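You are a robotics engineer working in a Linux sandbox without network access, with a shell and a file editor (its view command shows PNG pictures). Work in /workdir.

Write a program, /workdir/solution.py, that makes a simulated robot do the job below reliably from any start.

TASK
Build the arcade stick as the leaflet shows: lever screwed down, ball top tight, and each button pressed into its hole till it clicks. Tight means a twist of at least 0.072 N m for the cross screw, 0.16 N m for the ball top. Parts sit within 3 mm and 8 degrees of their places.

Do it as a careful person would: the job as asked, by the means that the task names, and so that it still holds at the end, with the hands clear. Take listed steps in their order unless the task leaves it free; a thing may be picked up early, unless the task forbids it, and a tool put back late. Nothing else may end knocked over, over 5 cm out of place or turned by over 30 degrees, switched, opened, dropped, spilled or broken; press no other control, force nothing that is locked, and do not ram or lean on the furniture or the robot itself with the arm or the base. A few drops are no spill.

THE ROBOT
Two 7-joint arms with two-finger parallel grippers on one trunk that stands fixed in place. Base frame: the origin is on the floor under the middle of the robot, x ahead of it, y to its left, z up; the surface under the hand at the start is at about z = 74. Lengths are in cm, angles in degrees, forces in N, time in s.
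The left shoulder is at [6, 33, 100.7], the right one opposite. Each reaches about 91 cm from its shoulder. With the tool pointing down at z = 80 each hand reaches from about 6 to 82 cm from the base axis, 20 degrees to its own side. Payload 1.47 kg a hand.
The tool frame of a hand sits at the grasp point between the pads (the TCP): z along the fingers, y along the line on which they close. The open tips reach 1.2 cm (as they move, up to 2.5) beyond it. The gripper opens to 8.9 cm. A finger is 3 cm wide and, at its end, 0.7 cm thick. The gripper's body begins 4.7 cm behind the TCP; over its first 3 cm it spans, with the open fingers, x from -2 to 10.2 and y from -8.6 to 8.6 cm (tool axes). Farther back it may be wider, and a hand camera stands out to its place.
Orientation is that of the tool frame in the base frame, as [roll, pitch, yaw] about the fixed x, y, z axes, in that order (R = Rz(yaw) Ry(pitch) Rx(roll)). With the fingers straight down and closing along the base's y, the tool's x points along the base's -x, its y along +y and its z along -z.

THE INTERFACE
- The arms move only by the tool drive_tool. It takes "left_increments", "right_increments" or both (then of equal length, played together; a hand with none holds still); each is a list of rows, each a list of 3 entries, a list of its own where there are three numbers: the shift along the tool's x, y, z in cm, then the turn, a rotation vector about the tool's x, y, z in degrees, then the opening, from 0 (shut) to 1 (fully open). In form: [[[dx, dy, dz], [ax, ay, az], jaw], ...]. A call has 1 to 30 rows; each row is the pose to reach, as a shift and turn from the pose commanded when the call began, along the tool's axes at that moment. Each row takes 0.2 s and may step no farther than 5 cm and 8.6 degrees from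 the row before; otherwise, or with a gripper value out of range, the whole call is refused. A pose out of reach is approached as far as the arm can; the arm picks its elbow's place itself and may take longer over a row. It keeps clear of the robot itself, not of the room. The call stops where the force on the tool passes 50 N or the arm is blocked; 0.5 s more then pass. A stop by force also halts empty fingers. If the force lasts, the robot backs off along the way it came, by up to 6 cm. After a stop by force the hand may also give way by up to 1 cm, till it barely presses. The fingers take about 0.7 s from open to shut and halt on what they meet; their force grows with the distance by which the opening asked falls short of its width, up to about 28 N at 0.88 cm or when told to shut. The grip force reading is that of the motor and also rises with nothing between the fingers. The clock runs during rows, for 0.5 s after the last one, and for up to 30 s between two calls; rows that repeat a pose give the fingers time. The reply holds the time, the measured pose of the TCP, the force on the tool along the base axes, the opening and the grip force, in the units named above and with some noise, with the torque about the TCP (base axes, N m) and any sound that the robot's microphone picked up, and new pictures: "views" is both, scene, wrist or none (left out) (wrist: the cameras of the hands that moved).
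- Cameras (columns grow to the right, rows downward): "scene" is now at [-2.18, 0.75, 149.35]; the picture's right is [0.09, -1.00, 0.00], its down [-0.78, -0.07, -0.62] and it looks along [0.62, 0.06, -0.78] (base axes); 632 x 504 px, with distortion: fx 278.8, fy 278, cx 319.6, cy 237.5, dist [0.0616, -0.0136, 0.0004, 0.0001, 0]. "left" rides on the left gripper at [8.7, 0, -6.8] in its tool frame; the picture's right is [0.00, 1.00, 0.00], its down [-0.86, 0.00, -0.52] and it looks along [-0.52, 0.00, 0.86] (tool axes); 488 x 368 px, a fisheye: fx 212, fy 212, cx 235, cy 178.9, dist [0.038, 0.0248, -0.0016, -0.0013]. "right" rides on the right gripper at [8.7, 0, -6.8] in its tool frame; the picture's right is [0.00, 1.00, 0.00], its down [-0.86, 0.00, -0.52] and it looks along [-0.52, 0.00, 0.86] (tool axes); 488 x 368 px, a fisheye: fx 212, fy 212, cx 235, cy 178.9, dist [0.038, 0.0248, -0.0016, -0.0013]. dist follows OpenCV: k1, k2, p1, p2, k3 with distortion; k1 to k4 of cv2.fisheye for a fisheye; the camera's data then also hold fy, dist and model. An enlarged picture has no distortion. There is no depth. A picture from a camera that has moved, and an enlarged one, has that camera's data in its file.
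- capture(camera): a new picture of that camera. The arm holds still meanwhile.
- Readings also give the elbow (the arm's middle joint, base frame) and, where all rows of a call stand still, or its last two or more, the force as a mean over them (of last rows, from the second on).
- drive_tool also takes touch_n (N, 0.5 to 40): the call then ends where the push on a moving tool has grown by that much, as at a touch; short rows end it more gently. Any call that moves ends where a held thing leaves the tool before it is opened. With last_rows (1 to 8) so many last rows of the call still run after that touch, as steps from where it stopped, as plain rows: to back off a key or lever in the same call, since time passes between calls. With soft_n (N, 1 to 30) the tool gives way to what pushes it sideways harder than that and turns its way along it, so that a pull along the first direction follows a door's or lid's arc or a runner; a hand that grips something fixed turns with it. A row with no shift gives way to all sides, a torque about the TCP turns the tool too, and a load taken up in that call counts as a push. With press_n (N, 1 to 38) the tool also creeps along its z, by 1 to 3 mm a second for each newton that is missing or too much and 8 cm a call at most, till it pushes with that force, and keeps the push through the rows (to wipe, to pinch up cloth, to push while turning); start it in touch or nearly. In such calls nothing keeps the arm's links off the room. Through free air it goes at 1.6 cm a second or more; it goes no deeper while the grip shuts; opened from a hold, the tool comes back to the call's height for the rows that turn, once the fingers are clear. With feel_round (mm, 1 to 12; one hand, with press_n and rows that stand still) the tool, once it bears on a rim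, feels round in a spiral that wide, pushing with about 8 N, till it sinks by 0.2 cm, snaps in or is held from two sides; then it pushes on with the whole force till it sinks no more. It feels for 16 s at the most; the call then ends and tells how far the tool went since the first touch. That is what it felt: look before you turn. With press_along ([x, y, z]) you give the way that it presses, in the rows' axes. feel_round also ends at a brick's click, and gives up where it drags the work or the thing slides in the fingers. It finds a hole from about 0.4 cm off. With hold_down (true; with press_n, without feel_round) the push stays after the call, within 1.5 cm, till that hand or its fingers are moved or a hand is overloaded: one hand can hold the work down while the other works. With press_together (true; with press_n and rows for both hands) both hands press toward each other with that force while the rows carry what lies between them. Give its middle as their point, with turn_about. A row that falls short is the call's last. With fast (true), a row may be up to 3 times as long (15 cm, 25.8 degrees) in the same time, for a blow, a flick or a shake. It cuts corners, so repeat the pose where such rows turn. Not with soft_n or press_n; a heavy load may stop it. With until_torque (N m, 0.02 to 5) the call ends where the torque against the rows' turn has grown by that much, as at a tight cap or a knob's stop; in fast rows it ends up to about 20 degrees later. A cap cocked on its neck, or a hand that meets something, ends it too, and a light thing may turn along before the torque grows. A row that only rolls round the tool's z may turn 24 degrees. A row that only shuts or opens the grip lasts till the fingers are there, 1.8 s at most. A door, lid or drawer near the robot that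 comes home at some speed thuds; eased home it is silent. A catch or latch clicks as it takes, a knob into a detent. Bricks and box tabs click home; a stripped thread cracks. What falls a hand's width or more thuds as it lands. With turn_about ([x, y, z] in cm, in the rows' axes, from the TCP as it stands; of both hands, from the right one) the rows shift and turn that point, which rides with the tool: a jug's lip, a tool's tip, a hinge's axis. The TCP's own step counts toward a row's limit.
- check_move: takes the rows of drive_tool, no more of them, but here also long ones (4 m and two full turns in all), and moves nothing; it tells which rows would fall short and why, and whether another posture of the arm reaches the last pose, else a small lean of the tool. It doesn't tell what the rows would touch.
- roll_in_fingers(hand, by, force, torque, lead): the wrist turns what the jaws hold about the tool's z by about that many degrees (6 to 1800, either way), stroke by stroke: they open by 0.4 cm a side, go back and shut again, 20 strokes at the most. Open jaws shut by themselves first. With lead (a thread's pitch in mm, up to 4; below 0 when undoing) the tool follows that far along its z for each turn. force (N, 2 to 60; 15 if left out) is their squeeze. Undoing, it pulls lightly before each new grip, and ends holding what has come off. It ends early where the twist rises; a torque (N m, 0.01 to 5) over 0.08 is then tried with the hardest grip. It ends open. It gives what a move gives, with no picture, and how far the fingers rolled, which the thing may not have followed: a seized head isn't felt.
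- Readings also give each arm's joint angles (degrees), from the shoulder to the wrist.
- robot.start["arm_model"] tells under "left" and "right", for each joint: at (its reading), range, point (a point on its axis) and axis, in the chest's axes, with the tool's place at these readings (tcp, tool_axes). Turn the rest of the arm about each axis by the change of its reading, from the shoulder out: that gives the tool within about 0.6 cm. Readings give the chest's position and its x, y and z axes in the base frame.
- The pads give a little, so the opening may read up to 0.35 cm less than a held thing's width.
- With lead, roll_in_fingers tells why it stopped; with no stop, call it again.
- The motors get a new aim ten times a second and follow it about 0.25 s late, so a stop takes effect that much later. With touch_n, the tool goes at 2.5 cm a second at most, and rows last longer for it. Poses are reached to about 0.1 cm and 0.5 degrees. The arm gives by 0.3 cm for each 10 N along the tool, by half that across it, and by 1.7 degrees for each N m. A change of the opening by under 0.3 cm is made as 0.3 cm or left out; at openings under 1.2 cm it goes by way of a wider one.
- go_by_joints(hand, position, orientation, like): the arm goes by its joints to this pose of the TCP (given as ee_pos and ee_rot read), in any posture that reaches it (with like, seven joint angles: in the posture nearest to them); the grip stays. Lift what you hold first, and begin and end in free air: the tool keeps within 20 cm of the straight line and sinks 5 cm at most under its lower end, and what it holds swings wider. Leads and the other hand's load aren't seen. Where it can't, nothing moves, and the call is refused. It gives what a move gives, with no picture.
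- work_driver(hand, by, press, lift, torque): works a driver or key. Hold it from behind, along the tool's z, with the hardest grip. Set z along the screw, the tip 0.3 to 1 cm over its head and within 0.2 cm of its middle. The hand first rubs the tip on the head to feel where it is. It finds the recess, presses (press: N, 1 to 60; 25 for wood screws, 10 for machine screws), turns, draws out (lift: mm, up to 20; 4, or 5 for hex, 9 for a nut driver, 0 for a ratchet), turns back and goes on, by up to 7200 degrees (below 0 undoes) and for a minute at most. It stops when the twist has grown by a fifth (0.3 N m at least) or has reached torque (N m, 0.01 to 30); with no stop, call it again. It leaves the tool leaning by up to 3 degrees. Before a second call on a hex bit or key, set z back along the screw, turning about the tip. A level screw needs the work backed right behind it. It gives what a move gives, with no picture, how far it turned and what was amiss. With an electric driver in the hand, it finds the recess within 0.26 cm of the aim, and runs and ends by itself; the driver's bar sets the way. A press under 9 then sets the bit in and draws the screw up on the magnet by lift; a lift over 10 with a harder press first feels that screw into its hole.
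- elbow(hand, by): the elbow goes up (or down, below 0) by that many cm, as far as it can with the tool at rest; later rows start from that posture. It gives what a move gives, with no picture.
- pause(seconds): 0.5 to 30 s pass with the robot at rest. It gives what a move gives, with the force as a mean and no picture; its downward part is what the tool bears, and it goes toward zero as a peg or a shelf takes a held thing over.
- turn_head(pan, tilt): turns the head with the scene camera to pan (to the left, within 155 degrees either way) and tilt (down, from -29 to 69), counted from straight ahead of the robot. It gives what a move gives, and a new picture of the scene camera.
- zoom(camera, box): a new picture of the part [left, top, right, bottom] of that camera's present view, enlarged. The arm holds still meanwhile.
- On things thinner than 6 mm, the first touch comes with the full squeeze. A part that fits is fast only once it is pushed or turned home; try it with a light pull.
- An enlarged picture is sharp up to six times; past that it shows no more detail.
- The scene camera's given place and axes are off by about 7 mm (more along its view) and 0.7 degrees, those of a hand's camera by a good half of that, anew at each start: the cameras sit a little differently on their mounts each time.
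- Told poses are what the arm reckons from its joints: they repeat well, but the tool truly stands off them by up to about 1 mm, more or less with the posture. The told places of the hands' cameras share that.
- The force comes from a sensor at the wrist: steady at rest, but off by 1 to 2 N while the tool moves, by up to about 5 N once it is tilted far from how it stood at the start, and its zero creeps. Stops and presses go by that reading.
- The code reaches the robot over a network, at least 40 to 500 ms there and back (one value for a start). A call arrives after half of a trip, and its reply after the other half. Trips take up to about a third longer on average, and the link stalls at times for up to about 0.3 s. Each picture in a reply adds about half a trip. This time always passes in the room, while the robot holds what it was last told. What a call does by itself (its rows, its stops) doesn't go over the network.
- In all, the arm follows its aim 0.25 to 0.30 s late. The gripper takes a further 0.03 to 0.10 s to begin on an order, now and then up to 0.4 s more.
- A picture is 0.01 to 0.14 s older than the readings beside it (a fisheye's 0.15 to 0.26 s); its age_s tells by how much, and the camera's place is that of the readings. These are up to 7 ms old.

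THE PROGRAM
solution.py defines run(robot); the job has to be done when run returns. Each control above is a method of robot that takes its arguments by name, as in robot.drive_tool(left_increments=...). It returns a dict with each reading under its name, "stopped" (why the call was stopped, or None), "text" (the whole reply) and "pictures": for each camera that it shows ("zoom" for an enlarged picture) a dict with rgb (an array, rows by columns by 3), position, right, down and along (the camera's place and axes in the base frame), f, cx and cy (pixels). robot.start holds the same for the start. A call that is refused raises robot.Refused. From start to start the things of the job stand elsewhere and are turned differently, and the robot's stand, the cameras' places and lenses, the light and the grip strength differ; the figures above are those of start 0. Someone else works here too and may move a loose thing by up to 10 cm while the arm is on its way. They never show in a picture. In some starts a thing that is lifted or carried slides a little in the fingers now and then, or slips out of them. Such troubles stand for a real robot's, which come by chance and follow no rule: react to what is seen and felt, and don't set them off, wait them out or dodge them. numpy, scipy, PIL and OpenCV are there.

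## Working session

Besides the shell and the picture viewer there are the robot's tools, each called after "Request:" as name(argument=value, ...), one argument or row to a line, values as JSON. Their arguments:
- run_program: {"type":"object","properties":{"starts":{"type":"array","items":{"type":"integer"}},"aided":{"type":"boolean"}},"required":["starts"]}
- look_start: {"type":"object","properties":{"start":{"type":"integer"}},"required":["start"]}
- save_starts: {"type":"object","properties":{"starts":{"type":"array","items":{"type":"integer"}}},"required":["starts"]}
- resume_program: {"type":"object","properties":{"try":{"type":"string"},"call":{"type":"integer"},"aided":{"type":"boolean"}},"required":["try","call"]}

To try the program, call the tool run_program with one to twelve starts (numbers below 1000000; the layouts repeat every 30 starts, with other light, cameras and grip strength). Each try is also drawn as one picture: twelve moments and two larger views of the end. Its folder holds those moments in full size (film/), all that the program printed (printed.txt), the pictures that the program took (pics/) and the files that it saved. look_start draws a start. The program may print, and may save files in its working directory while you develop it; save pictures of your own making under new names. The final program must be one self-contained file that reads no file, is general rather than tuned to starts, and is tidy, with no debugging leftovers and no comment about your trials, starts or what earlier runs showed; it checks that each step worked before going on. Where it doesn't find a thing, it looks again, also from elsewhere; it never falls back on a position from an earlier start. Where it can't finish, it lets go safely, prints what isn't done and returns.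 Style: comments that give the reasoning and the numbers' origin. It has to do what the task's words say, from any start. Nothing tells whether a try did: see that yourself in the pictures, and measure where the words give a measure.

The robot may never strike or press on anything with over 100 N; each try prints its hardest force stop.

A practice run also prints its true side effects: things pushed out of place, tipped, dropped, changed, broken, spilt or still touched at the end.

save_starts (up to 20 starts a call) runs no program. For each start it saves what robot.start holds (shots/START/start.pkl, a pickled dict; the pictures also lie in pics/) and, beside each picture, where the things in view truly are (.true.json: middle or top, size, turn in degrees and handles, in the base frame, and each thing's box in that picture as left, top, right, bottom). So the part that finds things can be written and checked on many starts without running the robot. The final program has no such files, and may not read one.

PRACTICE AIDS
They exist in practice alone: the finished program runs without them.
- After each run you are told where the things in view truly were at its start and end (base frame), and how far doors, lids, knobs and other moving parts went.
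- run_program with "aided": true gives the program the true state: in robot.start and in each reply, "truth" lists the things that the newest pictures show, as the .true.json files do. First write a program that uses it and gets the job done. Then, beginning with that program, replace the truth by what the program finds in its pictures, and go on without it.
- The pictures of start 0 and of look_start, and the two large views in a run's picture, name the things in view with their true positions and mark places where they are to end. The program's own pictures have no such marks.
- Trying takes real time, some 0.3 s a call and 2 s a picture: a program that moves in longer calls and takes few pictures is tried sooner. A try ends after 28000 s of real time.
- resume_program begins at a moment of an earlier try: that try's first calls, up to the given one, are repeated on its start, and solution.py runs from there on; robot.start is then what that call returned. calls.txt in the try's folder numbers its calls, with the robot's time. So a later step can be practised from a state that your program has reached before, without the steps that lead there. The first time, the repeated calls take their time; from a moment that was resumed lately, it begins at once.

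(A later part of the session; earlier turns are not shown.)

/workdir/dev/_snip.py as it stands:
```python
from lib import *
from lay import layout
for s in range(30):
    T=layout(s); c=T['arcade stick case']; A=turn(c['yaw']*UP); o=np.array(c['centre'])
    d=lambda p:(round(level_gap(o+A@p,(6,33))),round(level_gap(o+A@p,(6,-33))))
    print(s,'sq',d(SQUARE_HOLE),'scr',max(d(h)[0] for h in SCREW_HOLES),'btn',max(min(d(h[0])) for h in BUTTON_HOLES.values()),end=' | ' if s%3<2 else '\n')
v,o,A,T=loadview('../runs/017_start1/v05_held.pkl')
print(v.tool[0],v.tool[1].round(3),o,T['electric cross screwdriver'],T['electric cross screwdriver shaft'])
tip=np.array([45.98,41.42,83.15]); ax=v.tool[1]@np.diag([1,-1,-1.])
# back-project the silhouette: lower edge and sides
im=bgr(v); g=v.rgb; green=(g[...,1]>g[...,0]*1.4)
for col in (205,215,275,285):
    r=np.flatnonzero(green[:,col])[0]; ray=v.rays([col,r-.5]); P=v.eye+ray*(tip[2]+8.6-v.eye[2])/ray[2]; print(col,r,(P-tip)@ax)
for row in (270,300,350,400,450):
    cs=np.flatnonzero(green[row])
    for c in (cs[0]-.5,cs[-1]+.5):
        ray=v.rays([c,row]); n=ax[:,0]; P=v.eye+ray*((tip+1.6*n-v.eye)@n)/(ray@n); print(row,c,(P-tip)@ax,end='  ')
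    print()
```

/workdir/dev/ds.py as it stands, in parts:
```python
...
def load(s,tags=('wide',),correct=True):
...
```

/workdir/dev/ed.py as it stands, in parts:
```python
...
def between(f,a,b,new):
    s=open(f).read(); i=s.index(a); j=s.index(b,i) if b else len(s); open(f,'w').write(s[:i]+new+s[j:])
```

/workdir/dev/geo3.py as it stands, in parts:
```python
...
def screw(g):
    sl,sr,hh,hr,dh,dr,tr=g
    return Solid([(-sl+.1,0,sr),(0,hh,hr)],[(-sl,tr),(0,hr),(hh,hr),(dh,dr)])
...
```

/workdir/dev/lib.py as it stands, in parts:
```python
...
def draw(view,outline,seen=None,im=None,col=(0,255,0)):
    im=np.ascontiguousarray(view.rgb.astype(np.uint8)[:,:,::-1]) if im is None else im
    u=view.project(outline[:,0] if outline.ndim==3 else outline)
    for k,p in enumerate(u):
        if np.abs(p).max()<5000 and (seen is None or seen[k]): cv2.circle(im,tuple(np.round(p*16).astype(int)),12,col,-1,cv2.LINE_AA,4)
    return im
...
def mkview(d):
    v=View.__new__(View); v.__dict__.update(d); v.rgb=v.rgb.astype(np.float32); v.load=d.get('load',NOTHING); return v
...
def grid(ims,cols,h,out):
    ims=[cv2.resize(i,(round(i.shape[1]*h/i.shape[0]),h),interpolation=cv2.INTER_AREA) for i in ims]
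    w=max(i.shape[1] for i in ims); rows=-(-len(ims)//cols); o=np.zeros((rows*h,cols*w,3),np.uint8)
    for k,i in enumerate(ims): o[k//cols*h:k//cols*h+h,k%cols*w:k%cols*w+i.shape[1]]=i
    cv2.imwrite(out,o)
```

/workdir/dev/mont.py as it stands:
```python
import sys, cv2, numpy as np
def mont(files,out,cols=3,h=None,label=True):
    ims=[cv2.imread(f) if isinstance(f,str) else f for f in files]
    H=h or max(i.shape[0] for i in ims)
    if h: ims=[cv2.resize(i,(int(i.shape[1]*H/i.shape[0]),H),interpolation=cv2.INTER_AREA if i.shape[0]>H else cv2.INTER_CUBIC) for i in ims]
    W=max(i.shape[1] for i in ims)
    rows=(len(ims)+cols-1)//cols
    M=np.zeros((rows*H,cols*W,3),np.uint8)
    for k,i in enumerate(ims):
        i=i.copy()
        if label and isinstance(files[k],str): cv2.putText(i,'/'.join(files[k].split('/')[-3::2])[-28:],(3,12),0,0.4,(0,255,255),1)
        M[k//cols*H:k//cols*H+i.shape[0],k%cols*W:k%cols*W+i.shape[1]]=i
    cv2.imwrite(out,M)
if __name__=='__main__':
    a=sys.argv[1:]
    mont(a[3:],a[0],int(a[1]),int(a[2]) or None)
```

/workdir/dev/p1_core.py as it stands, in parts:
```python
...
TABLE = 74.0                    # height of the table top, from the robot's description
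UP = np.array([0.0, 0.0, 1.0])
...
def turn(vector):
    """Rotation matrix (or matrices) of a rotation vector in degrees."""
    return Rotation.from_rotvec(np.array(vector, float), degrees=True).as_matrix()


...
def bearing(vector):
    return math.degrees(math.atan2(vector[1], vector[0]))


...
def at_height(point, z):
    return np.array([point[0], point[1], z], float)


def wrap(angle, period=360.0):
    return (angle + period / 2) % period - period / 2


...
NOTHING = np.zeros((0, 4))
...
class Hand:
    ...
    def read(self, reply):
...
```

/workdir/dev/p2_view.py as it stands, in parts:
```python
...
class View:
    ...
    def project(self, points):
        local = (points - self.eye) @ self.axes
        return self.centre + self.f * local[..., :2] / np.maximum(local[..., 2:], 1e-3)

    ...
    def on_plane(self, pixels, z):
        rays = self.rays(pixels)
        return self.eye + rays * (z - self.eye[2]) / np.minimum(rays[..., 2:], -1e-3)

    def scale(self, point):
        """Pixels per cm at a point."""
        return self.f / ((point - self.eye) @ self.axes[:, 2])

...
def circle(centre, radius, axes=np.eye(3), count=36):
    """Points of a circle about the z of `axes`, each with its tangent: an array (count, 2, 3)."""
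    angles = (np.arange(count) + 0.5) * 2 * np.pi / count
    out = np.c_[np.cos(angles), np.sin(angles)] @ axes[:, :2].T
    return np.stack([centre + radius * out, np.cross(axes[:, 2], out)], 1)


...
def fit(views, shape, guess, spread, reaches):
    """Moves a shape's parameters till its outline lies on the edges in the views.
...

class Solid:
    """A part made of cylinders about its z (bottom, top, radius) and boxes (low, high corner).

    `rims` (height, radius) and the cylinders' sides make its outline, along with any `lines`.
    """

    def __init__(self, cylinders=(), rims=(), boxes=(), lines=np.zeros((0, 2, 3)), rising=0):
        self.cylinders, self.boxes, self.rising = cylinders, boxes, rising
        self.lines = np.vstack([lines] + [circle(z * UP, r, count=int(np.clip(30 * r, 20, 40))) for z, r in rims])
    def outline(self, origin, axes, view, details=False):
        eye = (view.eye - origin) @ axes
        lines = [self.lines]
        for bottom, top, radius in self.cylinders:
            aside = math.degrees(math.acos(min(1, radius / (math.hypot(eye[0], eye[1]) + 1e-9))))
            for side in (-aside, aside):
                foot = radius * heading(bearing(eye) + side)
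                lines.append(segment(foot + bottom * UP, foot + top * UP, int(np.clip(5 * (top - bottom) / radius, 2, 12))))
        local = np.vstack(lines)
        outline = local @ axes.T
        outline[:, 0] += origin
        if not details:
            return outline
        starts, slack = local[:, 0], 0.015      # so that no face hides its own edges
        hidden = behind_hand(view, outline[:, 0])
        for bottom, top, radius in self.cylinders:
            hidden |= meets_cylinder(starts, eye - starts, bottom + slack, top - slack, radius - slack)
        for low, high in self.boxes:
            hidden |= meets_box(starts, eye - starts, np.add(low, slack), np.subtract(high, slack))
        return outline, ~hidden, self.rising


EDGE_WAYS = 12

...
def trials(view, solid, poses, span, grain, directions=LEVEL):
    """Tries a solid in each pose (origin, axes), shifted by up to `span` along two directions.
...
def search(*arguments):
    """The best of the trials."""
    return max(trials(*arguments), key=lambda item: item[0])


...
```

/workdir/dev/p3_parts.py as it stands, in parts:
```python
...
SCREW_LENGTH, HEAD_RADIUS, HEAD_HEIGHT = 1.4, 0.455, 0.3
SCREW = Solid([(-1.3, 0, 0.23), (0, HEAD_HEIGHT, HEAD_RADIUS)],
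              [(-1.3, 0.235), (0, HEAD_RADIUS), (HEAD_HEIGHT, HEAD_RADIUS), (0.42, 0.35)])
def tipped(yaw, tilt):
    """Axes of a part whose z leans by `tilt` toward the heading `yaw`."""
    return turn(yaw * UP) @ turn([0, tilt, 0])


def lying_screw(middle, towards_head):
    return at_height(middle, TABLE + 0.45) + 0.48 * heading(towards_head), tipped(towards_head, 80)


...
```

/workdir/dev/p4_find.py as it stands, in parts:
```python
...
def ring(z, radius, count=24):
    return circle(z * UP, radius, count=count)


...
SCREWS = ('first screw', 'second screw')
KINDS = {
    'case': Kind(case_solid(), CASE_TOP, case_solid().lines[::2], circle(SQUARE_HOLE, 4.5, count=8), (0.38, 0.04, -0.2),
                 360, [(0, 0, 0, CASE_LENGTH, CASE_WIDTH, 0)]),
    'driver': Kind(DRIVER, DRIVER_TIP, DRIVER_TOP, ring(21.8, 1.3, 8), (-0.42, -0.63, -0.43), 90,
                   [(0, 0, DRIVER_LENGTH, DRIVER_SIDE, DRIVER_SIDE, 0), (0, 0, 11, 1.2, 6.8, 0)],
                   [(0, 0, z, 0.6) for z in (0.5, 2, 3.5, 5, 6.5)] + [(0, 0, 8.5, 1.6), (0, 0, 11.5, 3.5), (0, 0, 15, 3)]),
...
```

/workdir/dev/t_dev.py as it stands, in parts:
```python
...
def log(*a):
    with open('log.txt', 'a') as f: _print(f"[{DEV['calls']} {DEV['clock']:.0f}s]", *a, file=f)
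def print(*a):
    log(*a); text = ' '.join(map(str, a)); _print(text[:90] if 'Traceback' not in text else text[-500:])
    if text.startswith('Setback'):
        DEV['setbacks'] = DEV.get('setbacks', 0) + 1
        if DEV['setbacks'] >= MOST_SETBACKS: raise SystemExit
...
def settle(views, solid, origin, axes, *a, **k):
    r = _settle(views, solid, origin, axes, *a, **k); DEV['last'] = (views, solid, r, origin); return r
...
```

```bash
cd /workdir/runs; python3 ../dev/mont.py /tmp/a.jpg 4 330 026_start61/m012* 026_start61/m058* 026_start64/m018* 026_start64/m027* 026_start71/m030* 026_start71/m039* 026_start61/m013* 026_start64/m019* 026_start61/m015* 026_start61/m016* 026_start72/m021* 026_start72/m022* && echo ok
```

```text
ok
```

View /tmp/a.jpg

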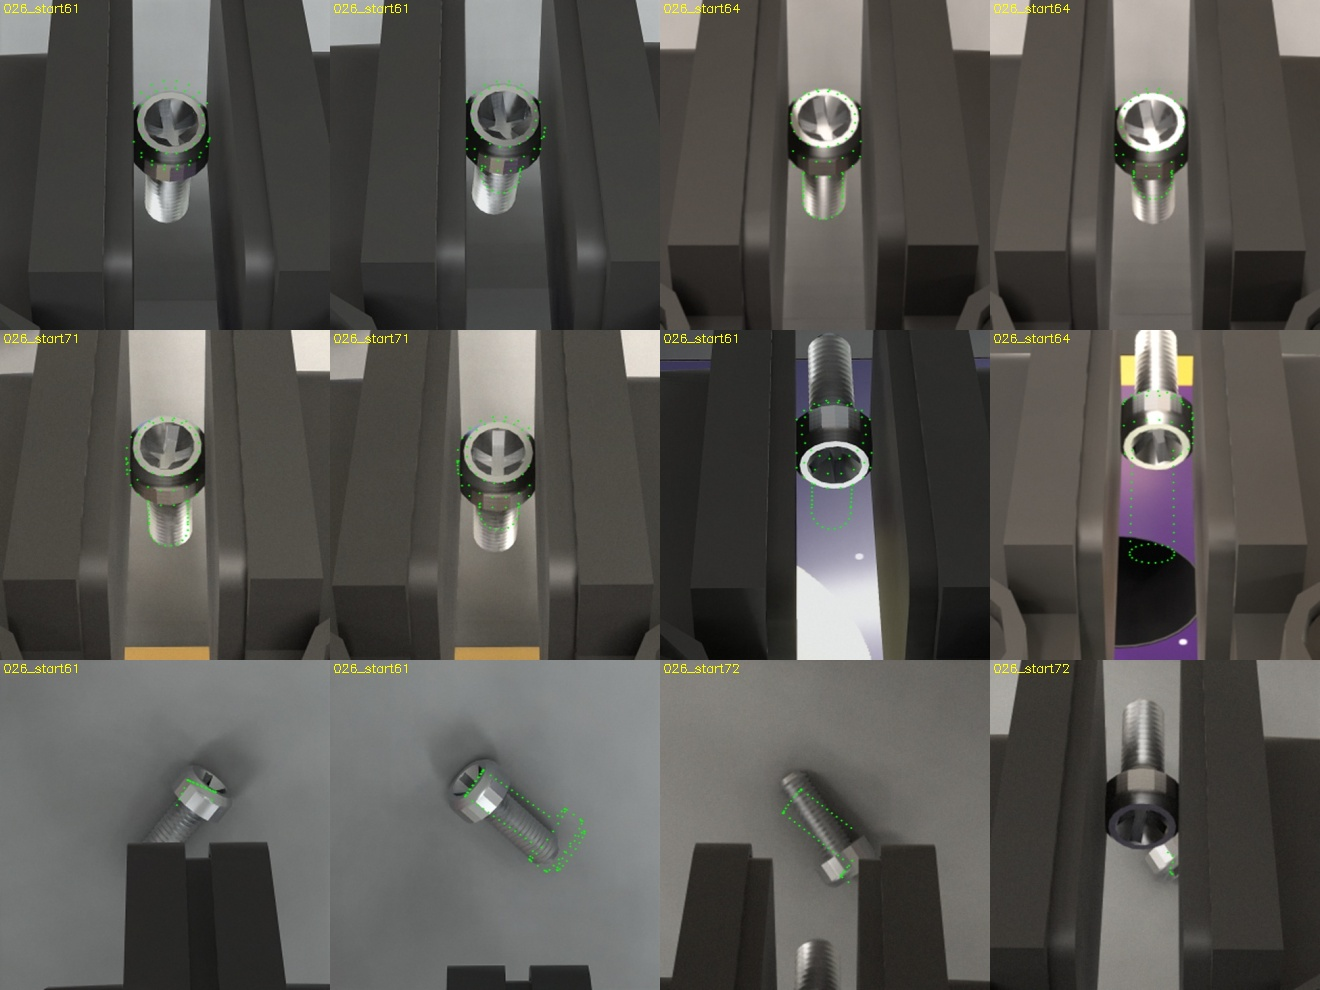

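```bash
cd /workdir/runs; ls 026_start71 | grep -v '^[mv][0-9]' ; tail -8 026_start71/calls.txt | cut -c1-400; cat ../dev/lib.py; cat ../dev/r.sh; cat ../dev/ed.py; tail -5 026_start61/log.txt | cut -c1-300
```

```text
calls.txt
film
film.png
log.txt
pics
printed.txt
s00.pkl
s01.pkl
s02.pkl
s03.pkl
solution.py
344 707.1 s drive_tool
345 712.8 s drive_tool
346 715.4 s drive_tool
347 717.1 s drive_tool
348 718.6 s drive_tool
349 718.8 s zoom
350 719.1 s zoom
351 719.4 s zoom
import pickle, sys, glob, os
_src=''.join(open('/workdir/dev/'+f).read() for f in sorted(os.listdir('/workdir/dev')) if f[0]=='p' and f[1].isdigit() and f.endswith('.py'))
exec(compile(_src,'parts','exec'))
from mont import mont
np.set_printoptions(precision=3,suppress=True,linewidth=170)
def draw(view,outline,seen=None,im=None,col=(0,255,0)):
    im=np.ascontiguousarray(view.rgb.astype(np.uint8)[:,:,::-1]) if im is None else im
    u=view.project(outline[:,0] if outline.ndim==3 else outline)
    for k,p in enumerate(u):
        if np.abs(p).max()<5000 and (seen is None or seen[k]): cv2.circle(im,tuple(np.round(p*16).astype(int)),12,col,-1,cv2.LINE_AA,4)
    return im
def loadview(f):
    d,*rest=pickle.load(open(f,'rb')); v=View.__new__(View); v.__dict__.update(d); return (v,*rest)
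def mkview(d):
    v=View.__new__(View); v.__dict__.update(d); v.rgb=v.rgb.astype(np.float32); v.load=d.get('load',NOTHING); return v
def bgr(v): return np.ascontiguousarray(np.clip(v.rgb,0,255).astype(np.uint8)[:,:,::-1])
def grid(ims,cols,h,out):
    ims=[cv2.resize(i,(round(i.shape[1]*h/i.shape[0]),h),interpolation=cv2.INTER_AREA) for i in ims]
    w=max(i.shape[1] for i in ims); rows=-(-len(ims)//cols); o=np.zeros((rows*h,cols*w,3),np.uint8)
    for k,i in enumerate(ims): o[k//cols*h:k//cols*h+h,k%cols*w:k%cols*w+i.shape[1]]=i
    cv2.imwrite(out,o)
#!/bin/bash
# run a snippet from stdin with lib loaded
cd /workdir/dev; (echo "from lib import *"; cat) > _snip.py; python3 _snip.py
def sub(f,a,b,n=1):
    s=open(f).read(); assert s.count(a)>=1,(f,a); open(f,'w').write(s.replace(a,b) if n==0 else s.replace(a,b,n))
def between(f,a,b,new):
    s=open(f).read(); i=s.index(a); j=s.index(b,i) if b else len(s); open(f,'w').write(s[:i]+new+s[j:])
Refused: it found no way there; nothing moved

[419 837s] END real 1232
```

```bash
cd /workdir; dev/r.sh <<'E'
ims=[]
for f in ['026_start61/v013','026_start64/v018','026_start72/v018','026_start61/v010','026_start64/v007','026_start71/v037']:
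    d,o,A,o0,T=pickle.load(open(glob.glob('/workdir/runs/'+f+'*')[0],'rb')); v=mkview(d)
    s=min(T['screws'],key=lambda s:np.linalg.norm(o-s['centre'])); print(f,v.rgb.shape,{k:s[k] for k in s if k not in('name','box')})
    c=v.project(np.array(s['centre'])); r=1.15*v.scale(np.array(s['centre']))
    M=np.array([[220/r,0,220-c[0]*220/r],[0,220/r,220-c[1]*220/r]])
    ims.append(cv2.warpAffine(bgr(v),M,(440,440),flags=cv2.INTER_CUBIC))
grid(ims,3,440,'/tmp/a.jpg')
E
```

```text
026_start61/v013 (488, 488, 3) {'centre': [59.2, 13.0, 82.3], 'size': [0.9, 0.9, 1.8], 'yaw': -173.0, 'tilt': 0, 'foot_top_z': [81.4, 83.2]}
026_start64/v018 (488, 488, 3) {'centre': [38.2, 7.6, 82.2], 'size': [0.9, 0.9, 1.8], 'yaw': -78.0, 'tilt': 30, 'foot_top_z': [81.2, 83.3]}
026_start72/v018 (488, 488, 3) {'centre': [71.2, -12.5, 81.9], 'size': [0.9, 0.9, 1.8], 'yaw': 165.0, 'tilt': 1, 'foot_top_z': [81.0, 82.8]}
026_start61/v010 (488, 488, 3) {'centre': [63.6, 26.7, 74.3], 'size': [0.9, 0.9, 1.8], 'yaw': 62.0, 'tilt': 80, 'foot_top_z': [73.6, 75.1]}
026_start64/v007 (488, 488, 3) {'centre': [60.4, 5.9, 74.4], 'size': [0.9, 0.9, 1.8], 'yaw': -161.0, 'tilt': 79, 'foot_top_z': [73.7, 75.0]}
026_start71/v037 (488, 488, 3) {'centre': [68.4, 44.2, 74.4], 'size': [0.9, 0.9, 1.8], 'yaw': -123.0, 'tilt': 79, 'foot_top_z': [73.7, 75.0]}
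```

View /tmp/a.jpg

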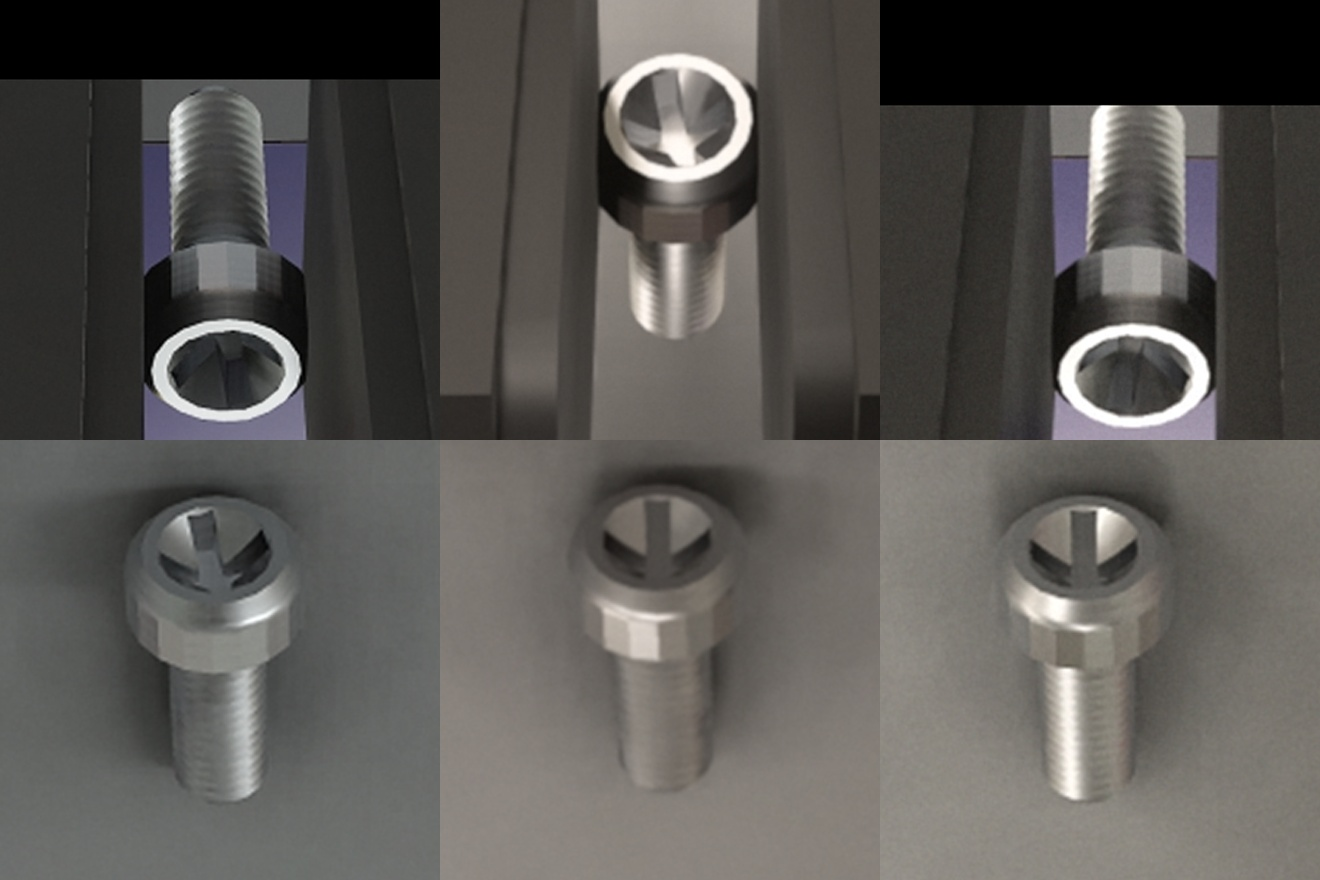

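```bash
cd /workdir; dev/r.sh <<'E'
import re
items=[]
for f in sorted(glob.glob('/workdir/runs/026_start*/v*screw.pkl')):
    d,o,A,o0,T=pickle.load(open(f,'rb')); v=mkview(d)
    s=min(T['screws'],key=lambda s:np.linalg.norm(o-s['centre']))
    c=o+A@[0,0,-.48]
    if 'held' in f:
        if s['tilt']>8: continue
        v.load=NOTHING; A=np.eye(3); o=np.array(s['centre'])+[0,0,.48]
        _,o,A=search(v,SCREW,[(o,A)],.3,.025,np.array([v.tool[1][:,1],UP])); items.append((f,v,o,A,1))
    elif 'sight' in f and np.linalg.norm(c-s['centre'])<.3: items.append((f,v,o,A,0))
items=[i for i in items if i[4]][:8]+[i for i in items if not i[4]][::2]
print(len(items))
def mk(p):
    band,R,top,ro,ri,rs,tip,rt=p
    S=Solid([(tip,0,rs),(0,band,R)],[])
    S.lines=np.vstack([circle(z*UP,r,count=20) for z,r in ((tip-.03,rt),(0,R),(band,R),(top,ro),(top,ri))])
    S.cylinders=[(tip,0,rs),(0,band,R)]
    return S
views=[i[1] for i in items]
def shape(p,view,details=False):
    k=views.index(view); q=p[8+6*k:14+6*k]; _,_,o,A,h=items[k]
    S=mk(p[:8]); 
    # fixed counts
    out=S.outline(o+q[:3],turn(q[3:])@A,view,details); return out
p0=np.r_[.22,.455,.42,.37,.3,.24,-1.3,.22,np.zeros(6*len(items))]
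sp=np.r_[.03,.01,.02,.02,.02,.01,.04,.02,np.concatenate([[.08,.08,.08,3,3,.01] if i[4] else [.08,.08,.02,.3,.3,3] for i in items])]
import types
src=open('/workdir/dev/p2_view.py').read()
src=src[src.index('class Solid'):src.index('EDGE_WAYS = 12')].replace('int(np.clip(5 * (top - bottom) / radius, 2, 12))','12 if bottom<-1 else 2'); exec(src)
p,q=fit(views,shape,p0,sp,(.06,.04,.03,.02)); print(p[:8],q)
ims=[]
for k,(f,v,o,A,h) in enumerate(items):
    out,seen,_=shape(p,v,True); im=draw(v,out,seen); c=v.project(out[:,0].mean(0)); r=1.15*v.scale(o)
    M=np.array([[160/r,0,160-c[0]*160/r],[0,160/r,160-c[1]*160/r]]); ims.append(cv2.warpAffine(im,M,(320,320),flags=cv2.INTER_CUBIC))
    if h: print(f[-35:],p[8+6*k:14+6*k])
grid(ims[:4]+ims[-4:],4,320,'/tmp/a.jpg')
E
```

```text
14
[ 0.278  0.448  0.423  0.368  0.287  0.236 -1.263  0.233] 0.7205663189269746
26_start61/v013_held_firstscrew.pkl [-0.025  0.003 -0.04  -0.018 -0.297 -0.   ]
26_start61/v059_held_firstscrew.pkl [0.007 0.014 0.037 0.481 3.543 0.   ]
26_start64/v019_held_firstscrew.pkl [ 0.021  0.019 -0.015  0.727 -0.302 -0.   ]
26_start64/v028_held_firstscrew.pkl [ 0.029  0.046  0.013 -5.096  1.004 -0.   ]
26_start64/v037_held_firstscrew.pkl [ 0.014  0.002 -0.037  0.768  1.392  0.   ]
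26_start64/v046_held_firstscrew.pkl [ 0.01  -0.006 -0.046 -2.338  0.444  0.   ]
26_start71/v040_held_firstscrew.pkl [ 0.003  0.056 -0.005  4.827 -0.656 -0.   ]
26_start72/v018_held_firstscrew.pkl [-0.005  0.002 -0.015 -0.353  0.508 -0.   ]
```

View /tmp/a.jpg

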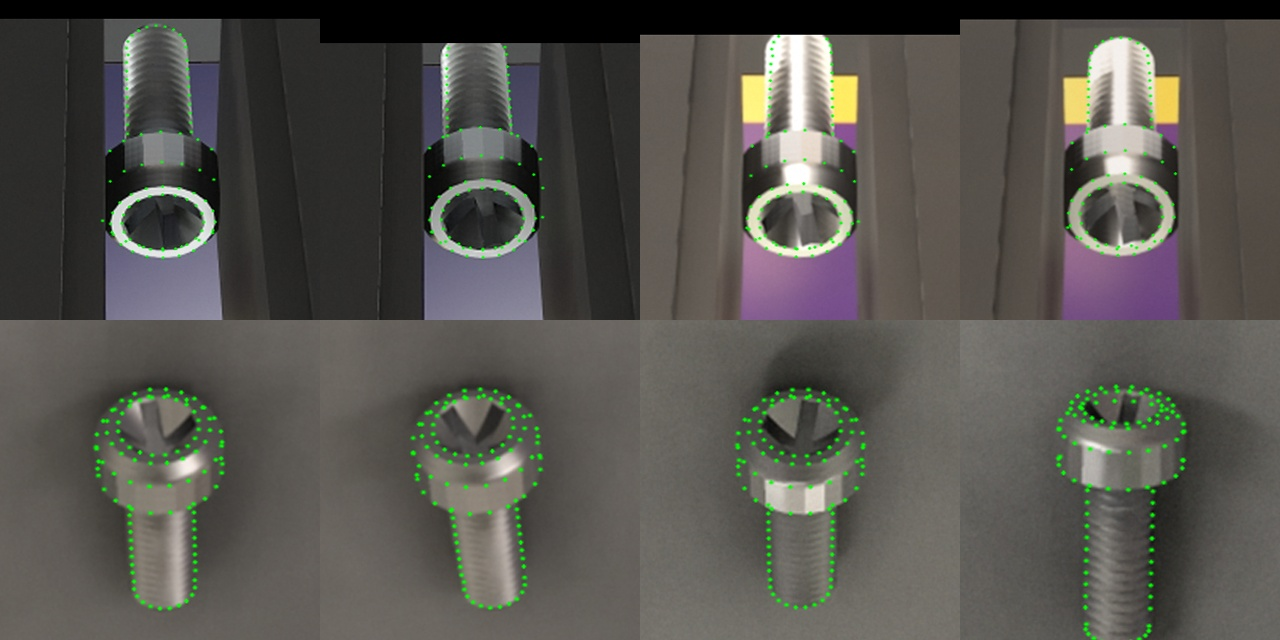

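```bash
cd /workdir/dev; python3 - <<'E'
from ed import *
between('p3_parts.py',"SCREW_LENGTH, HEAD_RADIUS","\n\n\ndef tipped",'''SCREW_LENGTH, HEAD_RADIUS = 1.4, 0.448
SCREW = Solid([(-1.27, 0, 0.236), (0, 0.28, HEAD_RADIUS), (0.28, 0.423, 0.368)],
              [(-1.295, 0.233), (0, HEAD_RADIUS), (0.28, HEAD_RADIUS), (0.423, 0.368), (0.423, 0.287)])''')
E
grep -n HEAD_HEIGHT p?_*.py; cd ..; dev/r.sh <<'E'
import re
for st in (61,64,71,72):
  prev=0
  for line in open(f'/workdir/runs/026_start{st}/log.txt'):
    m=re.search(r' screw \[(.*?)\] (\w+) #(\d+) q (\S+)',line)
    n=re.search(r'#(\d+)',line)
    if m:
        k=int(m[3]); L=[pickle.load(open(glob.glob(f'/workdir/runs/026_start{st}/v{j:03d}*')[0],'rb')) for j in range(prev+1,k+1)]
        views=[mkview(l[0]) for l in L]; T=L[0][4]; place=np.array(m[1].split(),float)
        s=min(T['screws'],key=lambda s:np.linalg.norm(place-s['centre'])); real=np.linalg.norm(place-s['centre'])<1
        poses=[lying_screw(place,y) for y in range(0,360,8)]
        best=max(zip(*(trials(v,SCREW,poses,.8,.04) for v in views)),key=lambda it:sum(i[0] for i in it))
        o,A,q=settle(views,SCREW,np.mean([i[1] for i in best],0),best[0][2],np.diag([.1,.1,.04]),[5*UP],(.12,.08,.05,.03))
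        print(st,k,'REAL' if real else 'none',s['tilt'] if real else '','w',views[0].tool[2],'score',np.round([i[0] for i in best],2),'q',m[4],'->',round(q,2),(o+A@[0,0,-.48]-s['centre']).round(2) if real else '')
    if n: prev=int(n[1])
E
```

```text
61 3 REAL 80 w 8.9 score [0.31 0.38] q 0.50 -> 0.6 [-0.02 -0.08  0.06]
61 5 REAL 80 w 8.9 score [0.3  0.33] q 0.59 -> 0.6 [-0.03 -0.04  0.06]
61 16 REAL 80 w 0.0 score [0.49 0.26] q 0.34 -> 0.3 [-0.17  0.01  0.08]
61 18 REAL 180 w 8.9 score [0.23 0.17] q 0.21 -> 0.24 [-0.52 -0.05 -0.54]
61 20 none  w 8.9 score [0.3  0.25] q 0.27 -> 0.35 
61 22 none  w 8.9 score [0.34 0.28] q 0.24 -> 0.3 
61 24 none  w 8.9 score [0.33 0.26] q 0.31 -> 0.33 
61 26 none  w 8.9 score [0.32 0.27] q 0.25 -> 0.32 
61 28 REAL 80 w 0.0 score [0.48 0.27] q 0.32 -> 0.32 [-0.21 -0.03  0.08]
61 30 REAL 180 w 8.9 score [0.24 0.16] q 0.19 -> 0.22 [-0.48 -0.14 -0.54]
61 32 none  w 8.9 score [0.29 0.27] q 0.26 -> 0.28 
61 34 none  w 8.9 score [0.35 0.27] q 0.22 -> 0.25 
61 36 none  w 8.9 score [0.31 0.26] q 0.23 -> 0.29 
61 38 none  w 8.9 score [0.32 0.26] q 0.24 -> 0.26 
61 41 REAL 80 w 8.9 score [0.31 0.33] q 0.60 -> 0.45 [-0.1  -0.07  0.06]
61 43 REAL 180 w 8.9 score [0.17 0.23] q 0.18 -> 0.29 [-0.08  0.52 -0.54]
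61 45 none  w 8.9 score [0.34 0.27] q 0.22 -> 0.3 
61 47 REAL 180 w 8.9 score [0.16 0.24] q 0.13 -> 0.26 [-0.2   0.5  -0.52]
61 49 none  w 8.9 score [0.32 0.26] q 0.25 -> 0.37 
61 51 none  w 8.9 score [0.31 0.27] q 0.26 -> 0.35 
61 53 none  w 8.9 score [0.35 0.27] q 0.25 -> 0.33 
61 55 none  w 8.9 score [0.33 0.26] q 0.27 -> 0.37 
64 3 REAL 79 w 8.87 score [0.31 0.37] q 0.56 -> 0.6 [0.07 0.04 0.09]
64 5 REAL 80 w 8.87 score [0.35 0.33] q 0.49 -> 0.55 [-0.04 -0.04  0.07]
64 9 REAL 80 w 8.87 score [0.31 0.29] q 0.38 -> 0.34 [ 0.06 -0.11  0.1 ]
64 22 REAL 80 w 8.87 score [0.32 0.3 ] q 0.43 -> 0.51 [ 0.06 -0.    0.1 ]
64 24 REAL 80 w 8.87 score [0.34 0.36] q 0.65 -> 0.54 [ 0.05 -0.03  0.09]
64 31 REAL 80 w 8.87 score [0.3  0.38] q 0.37 -> 0.34 [ 0.73 -0.46  0.09]
64 33 REAL 80 w 8.87 score [0.33 0.31] q 0.51 -> 0.53 [ 0.06 -0.04  0.12]
64 40 REAL 80 w 8.87 score [0.3  0.28] q 0.42 -> 0.48 [-0.02 -0.04  0.12]
64 42 REAL 80 w 8.87 score [0.34 0.33] q 0.51 -> 0.44 [-0.04 -0.05  0.07]
71 3 REAL 79 w 8.87 score [0.32 0.34] q 0.50 -> 0.54 [-0.08  0.01  0.03]
71 5 REAL 80 w 8.87 score [0.31 0.34] q 0.51 -> 0.51 [-0.01 -0.05  0.14]
71 9 REAL 80 w 8.87 score [0.32 0.33] q 0.51 -> 0.57 [-0.   -0.05  0.09]
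71 11 REAL 79 w 8.87 score [0.31 0.33] q 0.60 -> 0.58 [-0.08  0.01 -0.01]
71 15 REAL 80 w 8.87 score [0.31 0.32] q 0.49 -> 0.46 [ 0.04 -0.11  0.12]
71 34 REAL 79 w 8.87 score [0.31 0.32] q 0.51 -> 0.59 [-0.03 -0.    0.02]
71 36 REAL 80 w 8.83 score [0.26 0.32] q 0.48 -> 0.53 [ 0.01 -0.04  0.07]
72 3 REAL 80 w 8.88 score [0.35 0.35] q 0.59 -> 0.55 [ 0.06 -0.2   0.1 ]
72 5 REAL 79 w 8.88 score [0.36 0.26] q 0.47 -> 0.31 [ 0.75 -0.62 -0.08]
72 14 REAL 80 w 8.88 score [0.33 0.31] q 0.56 -> 0.35 [-0.1  -0.29  0.05]
72 22 REAL 80 w 0.87 score [0.29 0.43] q 0.23 -> 0.44 [ 0.16 -0.25  0.09]
72 23 none  w 8.83 score [0.29] q 0.24 -> 0.28 
72 24 none  w 8.83 score [0.27] q 0.26 -> 0.2 
72 25 none  w 8.83 score [0.32] q 0.21 -> 0.15 
72 26 none  w 8.83 score [0.18] q 0.22 -> 0.18 
72 28 none  w 8.83 score [0.21 0.18] q 0.13 -> 0.11 
72 30 REAL 80 w 0.87 score [0.32 0.41] q 0.26 -> 0.45 [ 0.14 -0.24  0.07]
72 31 none  w 8.83 score [0.26] q 0.27 -> 0.2 
72 32 none  w 8.83 score [0.27] q 0.14 -> 0.27 
72 33 none  w 8.83 score [0.31] q 0.29 -> 0.26 
72 34 none  w 8.83 score [0.18] q 0.21 -> 0.2 
72 35 none  w 8.83 score [0.24] q 0.23 -> 0.29 
72 38 REAL 80 w 0.87 score [0.27 0.35] q 0.40 -> 0.3 [-0.28  0.69  0.03]
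72 41 REAL 80 w 0.87 score [0.34 0.36] q 0.47 -> 0.48 [ 0.83 -0.62  0.06]
```

```bash
cd /workdir; dev/r.sh <<'E'
ims=[]
for st,k in ((64,8),(64,9),(64,30),(64,31),(72,4),(72,5),(72,13),(72,14),(61,17),(61,18),(61,19),(72,24)):
    d,*_=pickle.load(open(glob.glob(f'/workdir/runs/026_start{st}/v{k:03d}*')[0],'rb')); v=mkview(d)
    s=v.scale(v.on_plane([244,244],74.4))
    g=np.log(v.rgb.mean(2)+25); a=cv2.GaussianBlur(g,(0,0),.02*s); b=cv2.GaussianBlur(g,(0,0),.06*s)
    e=cv2.GaussianBlur(np.abs(a-b),(0,0),.05*s); print(round(s),np.median(e).round(4),e.max().round(3),end=' | ')
    ims+=[bgr(v),cv2.cvtColor((255*e/(e+.012)).astype(np.uint8),cv2.COLOR_GRAY2BGR)]
grid(ims,6,215,'/tmp/a.jpg')
E
```

```text
96 0.0016 0.167 | 96 0.0015 0.136 | 97 0.0017 0.167 | 96 0.0016 0.187 | 96 0.0029 0.141 | 92 0.0029 0.153 | 96 0.0024 0.171 | 96 0.0029 0.129 | 96 0.0014 0.187 | 96 0.0016 0.126 | 95 0.0027 0.196 | 103 0.0018 0.194 | 
```

View /tmp/a.jpg

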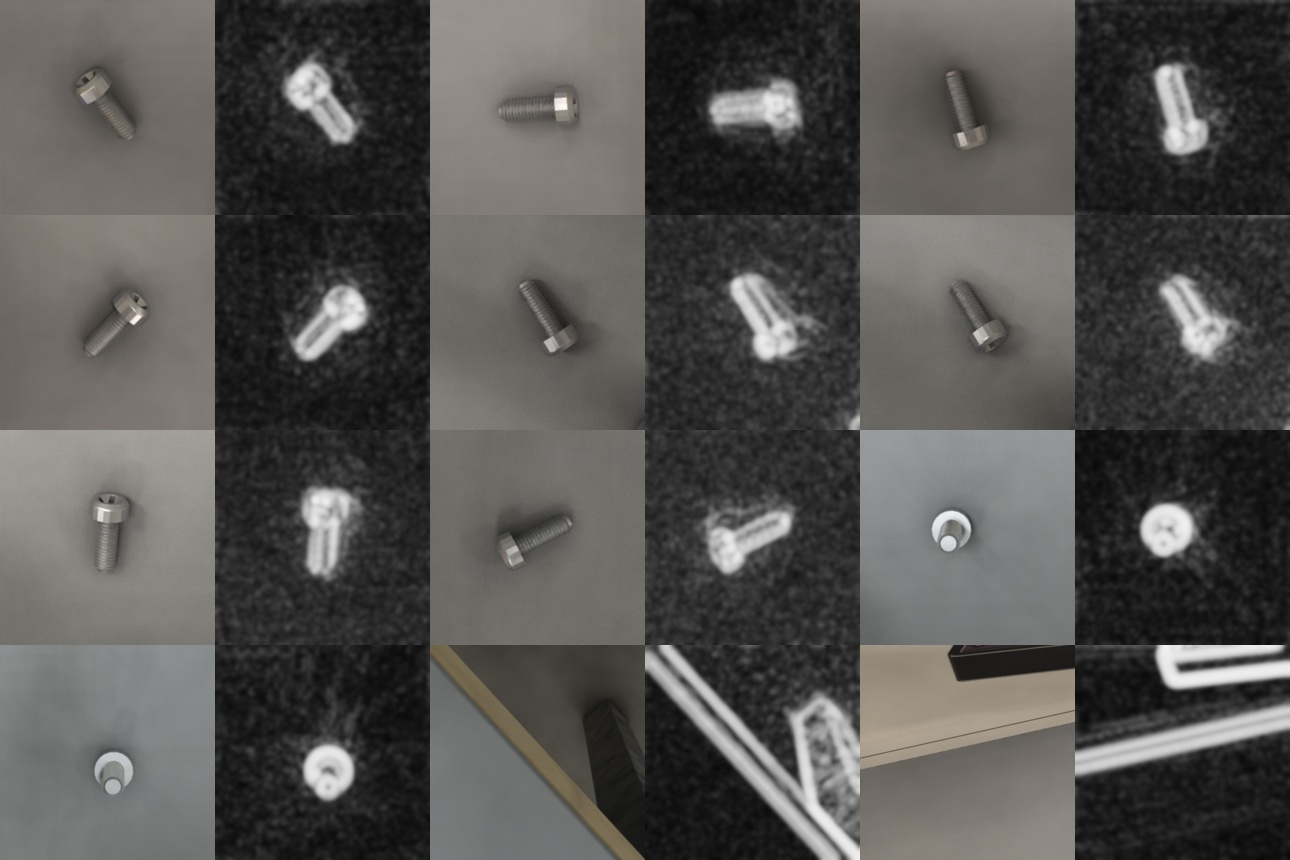

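```bash
cd /workdir/dev; python3 - <<'E'
from ed import *
s=open('p4_find.py').read()
s+='''

def screw_matches(view, poses):
    """For each pose of a screw, how well its silhouette matches a close view, and its origin where that is best.

    A screw mirrors the table, so its edges are faint; but it is full of fine detail, and the table has none.
    """
    place = poses[0][0]
    scale, light = view.scale(place), np.log(view.rgb.mean(2) + 25)
    fine, coarse = (cv2.GaussianBlur(light, (0, 0), size * scale) for size in (0.02, 0.06))
    detail = cv2.GaussianBlur(np.abs(fine - coarse), (0, 0), 0.05 * scale)
    shrink = 25 / scale         # 25 pixels to the cm are enough
    busy = cv2.resize(detail / (detail + 0.012), None, fx=shrink, fy=shrink, interpolation=cv2.INTER_AREA)
    rims = [np.vstack([ring(z, radius + 0.08, 16)[:, 0] for z in (bottom - 0.08, top + 0.08)])
            for bottom, top, radius in SCREW.cylinders]
    for origin, axes in poses:
        middle = origin + axes @ KINDS[SCREWS[0]].middle
        pattern = np.zeros((71, 71), np.float32)
        for rim in rims:
            pixels = 35 + shrink * (view.project(origin + rim @ axes.T) - view.project(middle))
            cv2.fillConvexPoly(pattern, cv2.convexHull(np.round(pixels).astype(np.int32)), 1)
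        scores = cv2.matchTemplate(cv2.copyMakeBorder(busy, *[15] * 4, cv2.BORDER_REPLICATE),
                                   cv2.GaussianBlur(pattern, (0, 0), 1), cv2.TM_CCOEFF_NORMED)
        _, score, _, corner = cv2.minMaxLoc(scores)
        yield score, origin + view.on_plane((np.add(corner, 35 - 15) + 0.5) / shrink - 0.5, middle[2]) - middle, axes
'''
open('p4_find.py','w').write(s)
E
cd ..; dev/r.sh <<'E'
import re,time
for st in (61,64,71,72):
  prev=0
  for line in open(f'/workdir/runs/026_start{st}/log.txt'):
    m=re.search(r' screw \[(.*?)\] (\w+) #(\d+) q (\S+)',line)
    n=re.search(r'#(\d+)',line)
    if m:
        k=int(m[3]); L=[pickle.load(open(glob.glob(f'/workdir/runs/026_start{st}/v{j:03d}*')[0],'rb')) for j in range(prev+1,k+1)]
        views=[mkview(l[0]) for l in L]; T=L[0][4]; place=np.array(m[1].split(),float)
        s=min(T['screws'],key=lambda s:np.linalg.norm(place-s['centre'])); real=np.linalg.norm(place-s['centre'])<1
        poses=[lying_screw(place,y) for y in range(0,360,6)]+[(at_height(place,TABLE+.423),tipped(0,180))]
        best=max(zip(*(screw_matches(v,poses) for v in views)),key=lambda it:sum(i[0] for i in it))
        o0=np.mean([i[1] for i in best],0)
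        o,A,q=settle(views,SCREW,o0,best[0][2],np.diag([.1,.1,.04]),[5*UP],(.12,.08,.05,.03))
        if real: print(st,k,s['tilt'],'w',views[0].tool[2],np.round([i[0] for i in best],2),'q',round(q,2),(o+A@[0,0,-.48]-s['centre']).round(2),'d',(o-o0).round(2),'yaw',round(wrap(bearing(A[:,2])-bearing(best[0][2][:,2]))),'z',A[2,2].round(1))
        else: print('   none',np.round([i[0] for i in best],2),end='')
    if n: prev=int(n[1])
E
```

```text
61 3 80 w 8.9 [0.92 0.94] q 0.61 [-0.02 -0.08  0.06] d [-0.06 -0.04 -0.01] yaw 0 z 0.2
61 5 80 w 8.9 [0.93 0.91] q 0.6 [-0.03 -0.04  0.06] d [ 0.01  0.05 -0.01] yaw -1 z 0.2
61 16 80 w 0.0 [0.6  0.89] q 0.58 [-0.05 -0.03  0.07] d [ 0.01 -0.01  0.  ] yaw 6 z 0.2
61 18 180 w 8.9 [0.94 0.95] q 0.53 [ 0.    0.02 -0.03] d [-0.03  0.01 -0.03] yaw 0 z -1.0
   none [0.56 0.67]   none [0.59 0.68]   none [0.56 0.66]   none [0.59 0.67]61 28 80 w 0.0 [0.51 0.88] q 0.57 [-0.03 -0.03  0.08] d [-0.03 -0.02  0.01] yaw 5 z 0.2
61 30 180 w 8.9 [0.94 0.95] q 0.63 [ 0.01 -0.01  0.01] d [-0.04  0.01  0.  ] yaw 0 z -1.0
   none [0.58 0.67]   none [0.59 0.68]   none [0.56 0.67]   none [0.59 0.68]61 41 80 w 8.9 [0.93 0.9 ] q 0.6 [-0.04 -0.04  0.05] d [ 0.    0.03 -0.02] yaw -1 z 0.2
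61 43 180 w 8.9 [0.94 0.95] q 0.58 [ 0.   -0.02  0.03] d [-0.02 -0.03  0.03] yaw 0 z -1.0
   none [0.53 0.66]61 47 180 w 8.9 [0.94 0.95] q 0.54 [ 0.   -0.01  0.03] d [-0.04 -0.01  0.03] yaw 0 z -1.0
   none [0.59 0.67]   none [0.57 0.66]   none [0.59 0.68]   none [0.57 0.66]64 3 79 w 8.87 [0.94 0.95] q 0.57 [0.07 0.05 0.08] d [ 0.01 -0.04  0.12] yaw 1 z 0.2
64 5 80 w 8.87 [0.94 0.89] q 0.56 [-0.04 -0.04  0.06] d [-0.02 -0.03 -0.  ] yaw 0 z 0.2
64 9 80 w 8.87 [0.96 0.94] q 0.45 [0.07 0.01 0.08] d [0.   0.04 0.02] yaw 1 z 0.2
64 22 80 w 8.87 [0.93 0.95] q 0.5 [ 0.06 -0.    0.11] d [-0.04  0.03  0.05] yaw 0 z 0.2
64 24 80 w 8.87 [0.93 0.9 ] q 0.65 [-0.02 -0.05  0.11] d [-0.   -0.02  0.05] yaw 0 z 0.2
64 31 80 w 8.87 [0.94 0.95] q 0.44 [0.1  0.03 0.04] d [ 0.01 -0.02 -0.03] yaw 1 z 0.2
64 33 80 w 8.87 [0.94 0.9 ] q 0.54 [-0.03 -0.06  0.07] d [-0.02 -0.02  0.  ] yaw 0 z 0.2
64 40 80 w 8.87 [0.93 0.95] q 0.49 [-0.02 -0.04  0.12] d [-0.04  0.03  0.06] yaw -3 z 0.2
64 42 80 w 8.87 [0.94 0.9 ] q 0.46 [-0.05 -0.06  0.12] d [-0.02 -0.03  0.06] yaw -2 z 0.2
71 3 79 w 8.87 [0.95 0.93] q 0.55 [-0.04 -0.02  0.02] d [0.03 0.02 0.05] yaw 2 z 0.2
71 5 80 w 8.87 [0.92 0.93] q 0.49 [-0.02 -0.06  0.15] d [ 0.05 -0.03  0.08] yaw -1 z 0.2
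71 9 80 w 8.87 [0.93 0.92] q 0.51 [-0.01 -0.05  0.09] d [ 0.04 -0.06  0.03] yaw -2 z 0.2
71 11 79 w 8.87 [0.94 0.93] q 0.59 [-0.03 -0.02 -0.02] d [0.02 0.01 0.02] yaw 2 z 0.2
71 15 80 w 8.87 [0.93 0.92] q 0.46 [ 0.   -0.    0.04] d [-0.01  0.05 -0.03] yaw 0 z 0.2
71 34 79 w 8.87 [0.95 0.93] q 0.56 [-0.03 -0.    0.01] d [0.03 0.01 0.05] yaw 2 z 0.2
71 36 80 w 8.83 [0.93 0.91] q 0.52 [ 0.02 -0.04  0.06] d [-0.03 -0.   -0.01] yaw 1 z 0.2
72 3 80 w 8.88 [0.92 0.93] q 0.57 [ 0.07 -0.2   0.09] d [0.04 0.03 0.03] yaw 1 z 0.2
72 5 79 w 8.88 [0.9  0.92] q 0.42 [ 0.16 -0.3  -0.03] d [ 0.   -0.01  0.  ] yaw -1 z 0.2
72 14 80 w 8.88 [0.94 0.92] q 0.5 [-0.   -0.13  0.06] d [-0.02 -0.   -0.01] yaw 0 z 0.2
72 22 80 w 0.87 [0.64 0.49] q 0.41 [0.39 0.06 0.07] d [0.06 0.01 0.  ] yaw 3 z 0.2
   none [0.63]   none [0.68]   none [0.37]   none [0.69]   none [0.35 0.39]72 30 80 w 0.87 [0.65 0.49] q 0.26 [ 0.27 -0.03  0.06] d [ 0.05 -0.02 -0.  ] yaw 1 z 0.2
   none [0.68]   none [0.68]   none [0.39]   none [0.7]   none [0.43]72 38 80 w 0.87 [0.61 0.5 ] q 0.33 [0.27 0.06 0.06] d [-0.02  0.   -0.  ] yaw -4 z 0.2
72 41 80 w 0.87 [0.62 0.49] q 0.32 [0.39 0.08 0.07] d [0.01 0.05 0.  ] yaw 3 z 0.2
```

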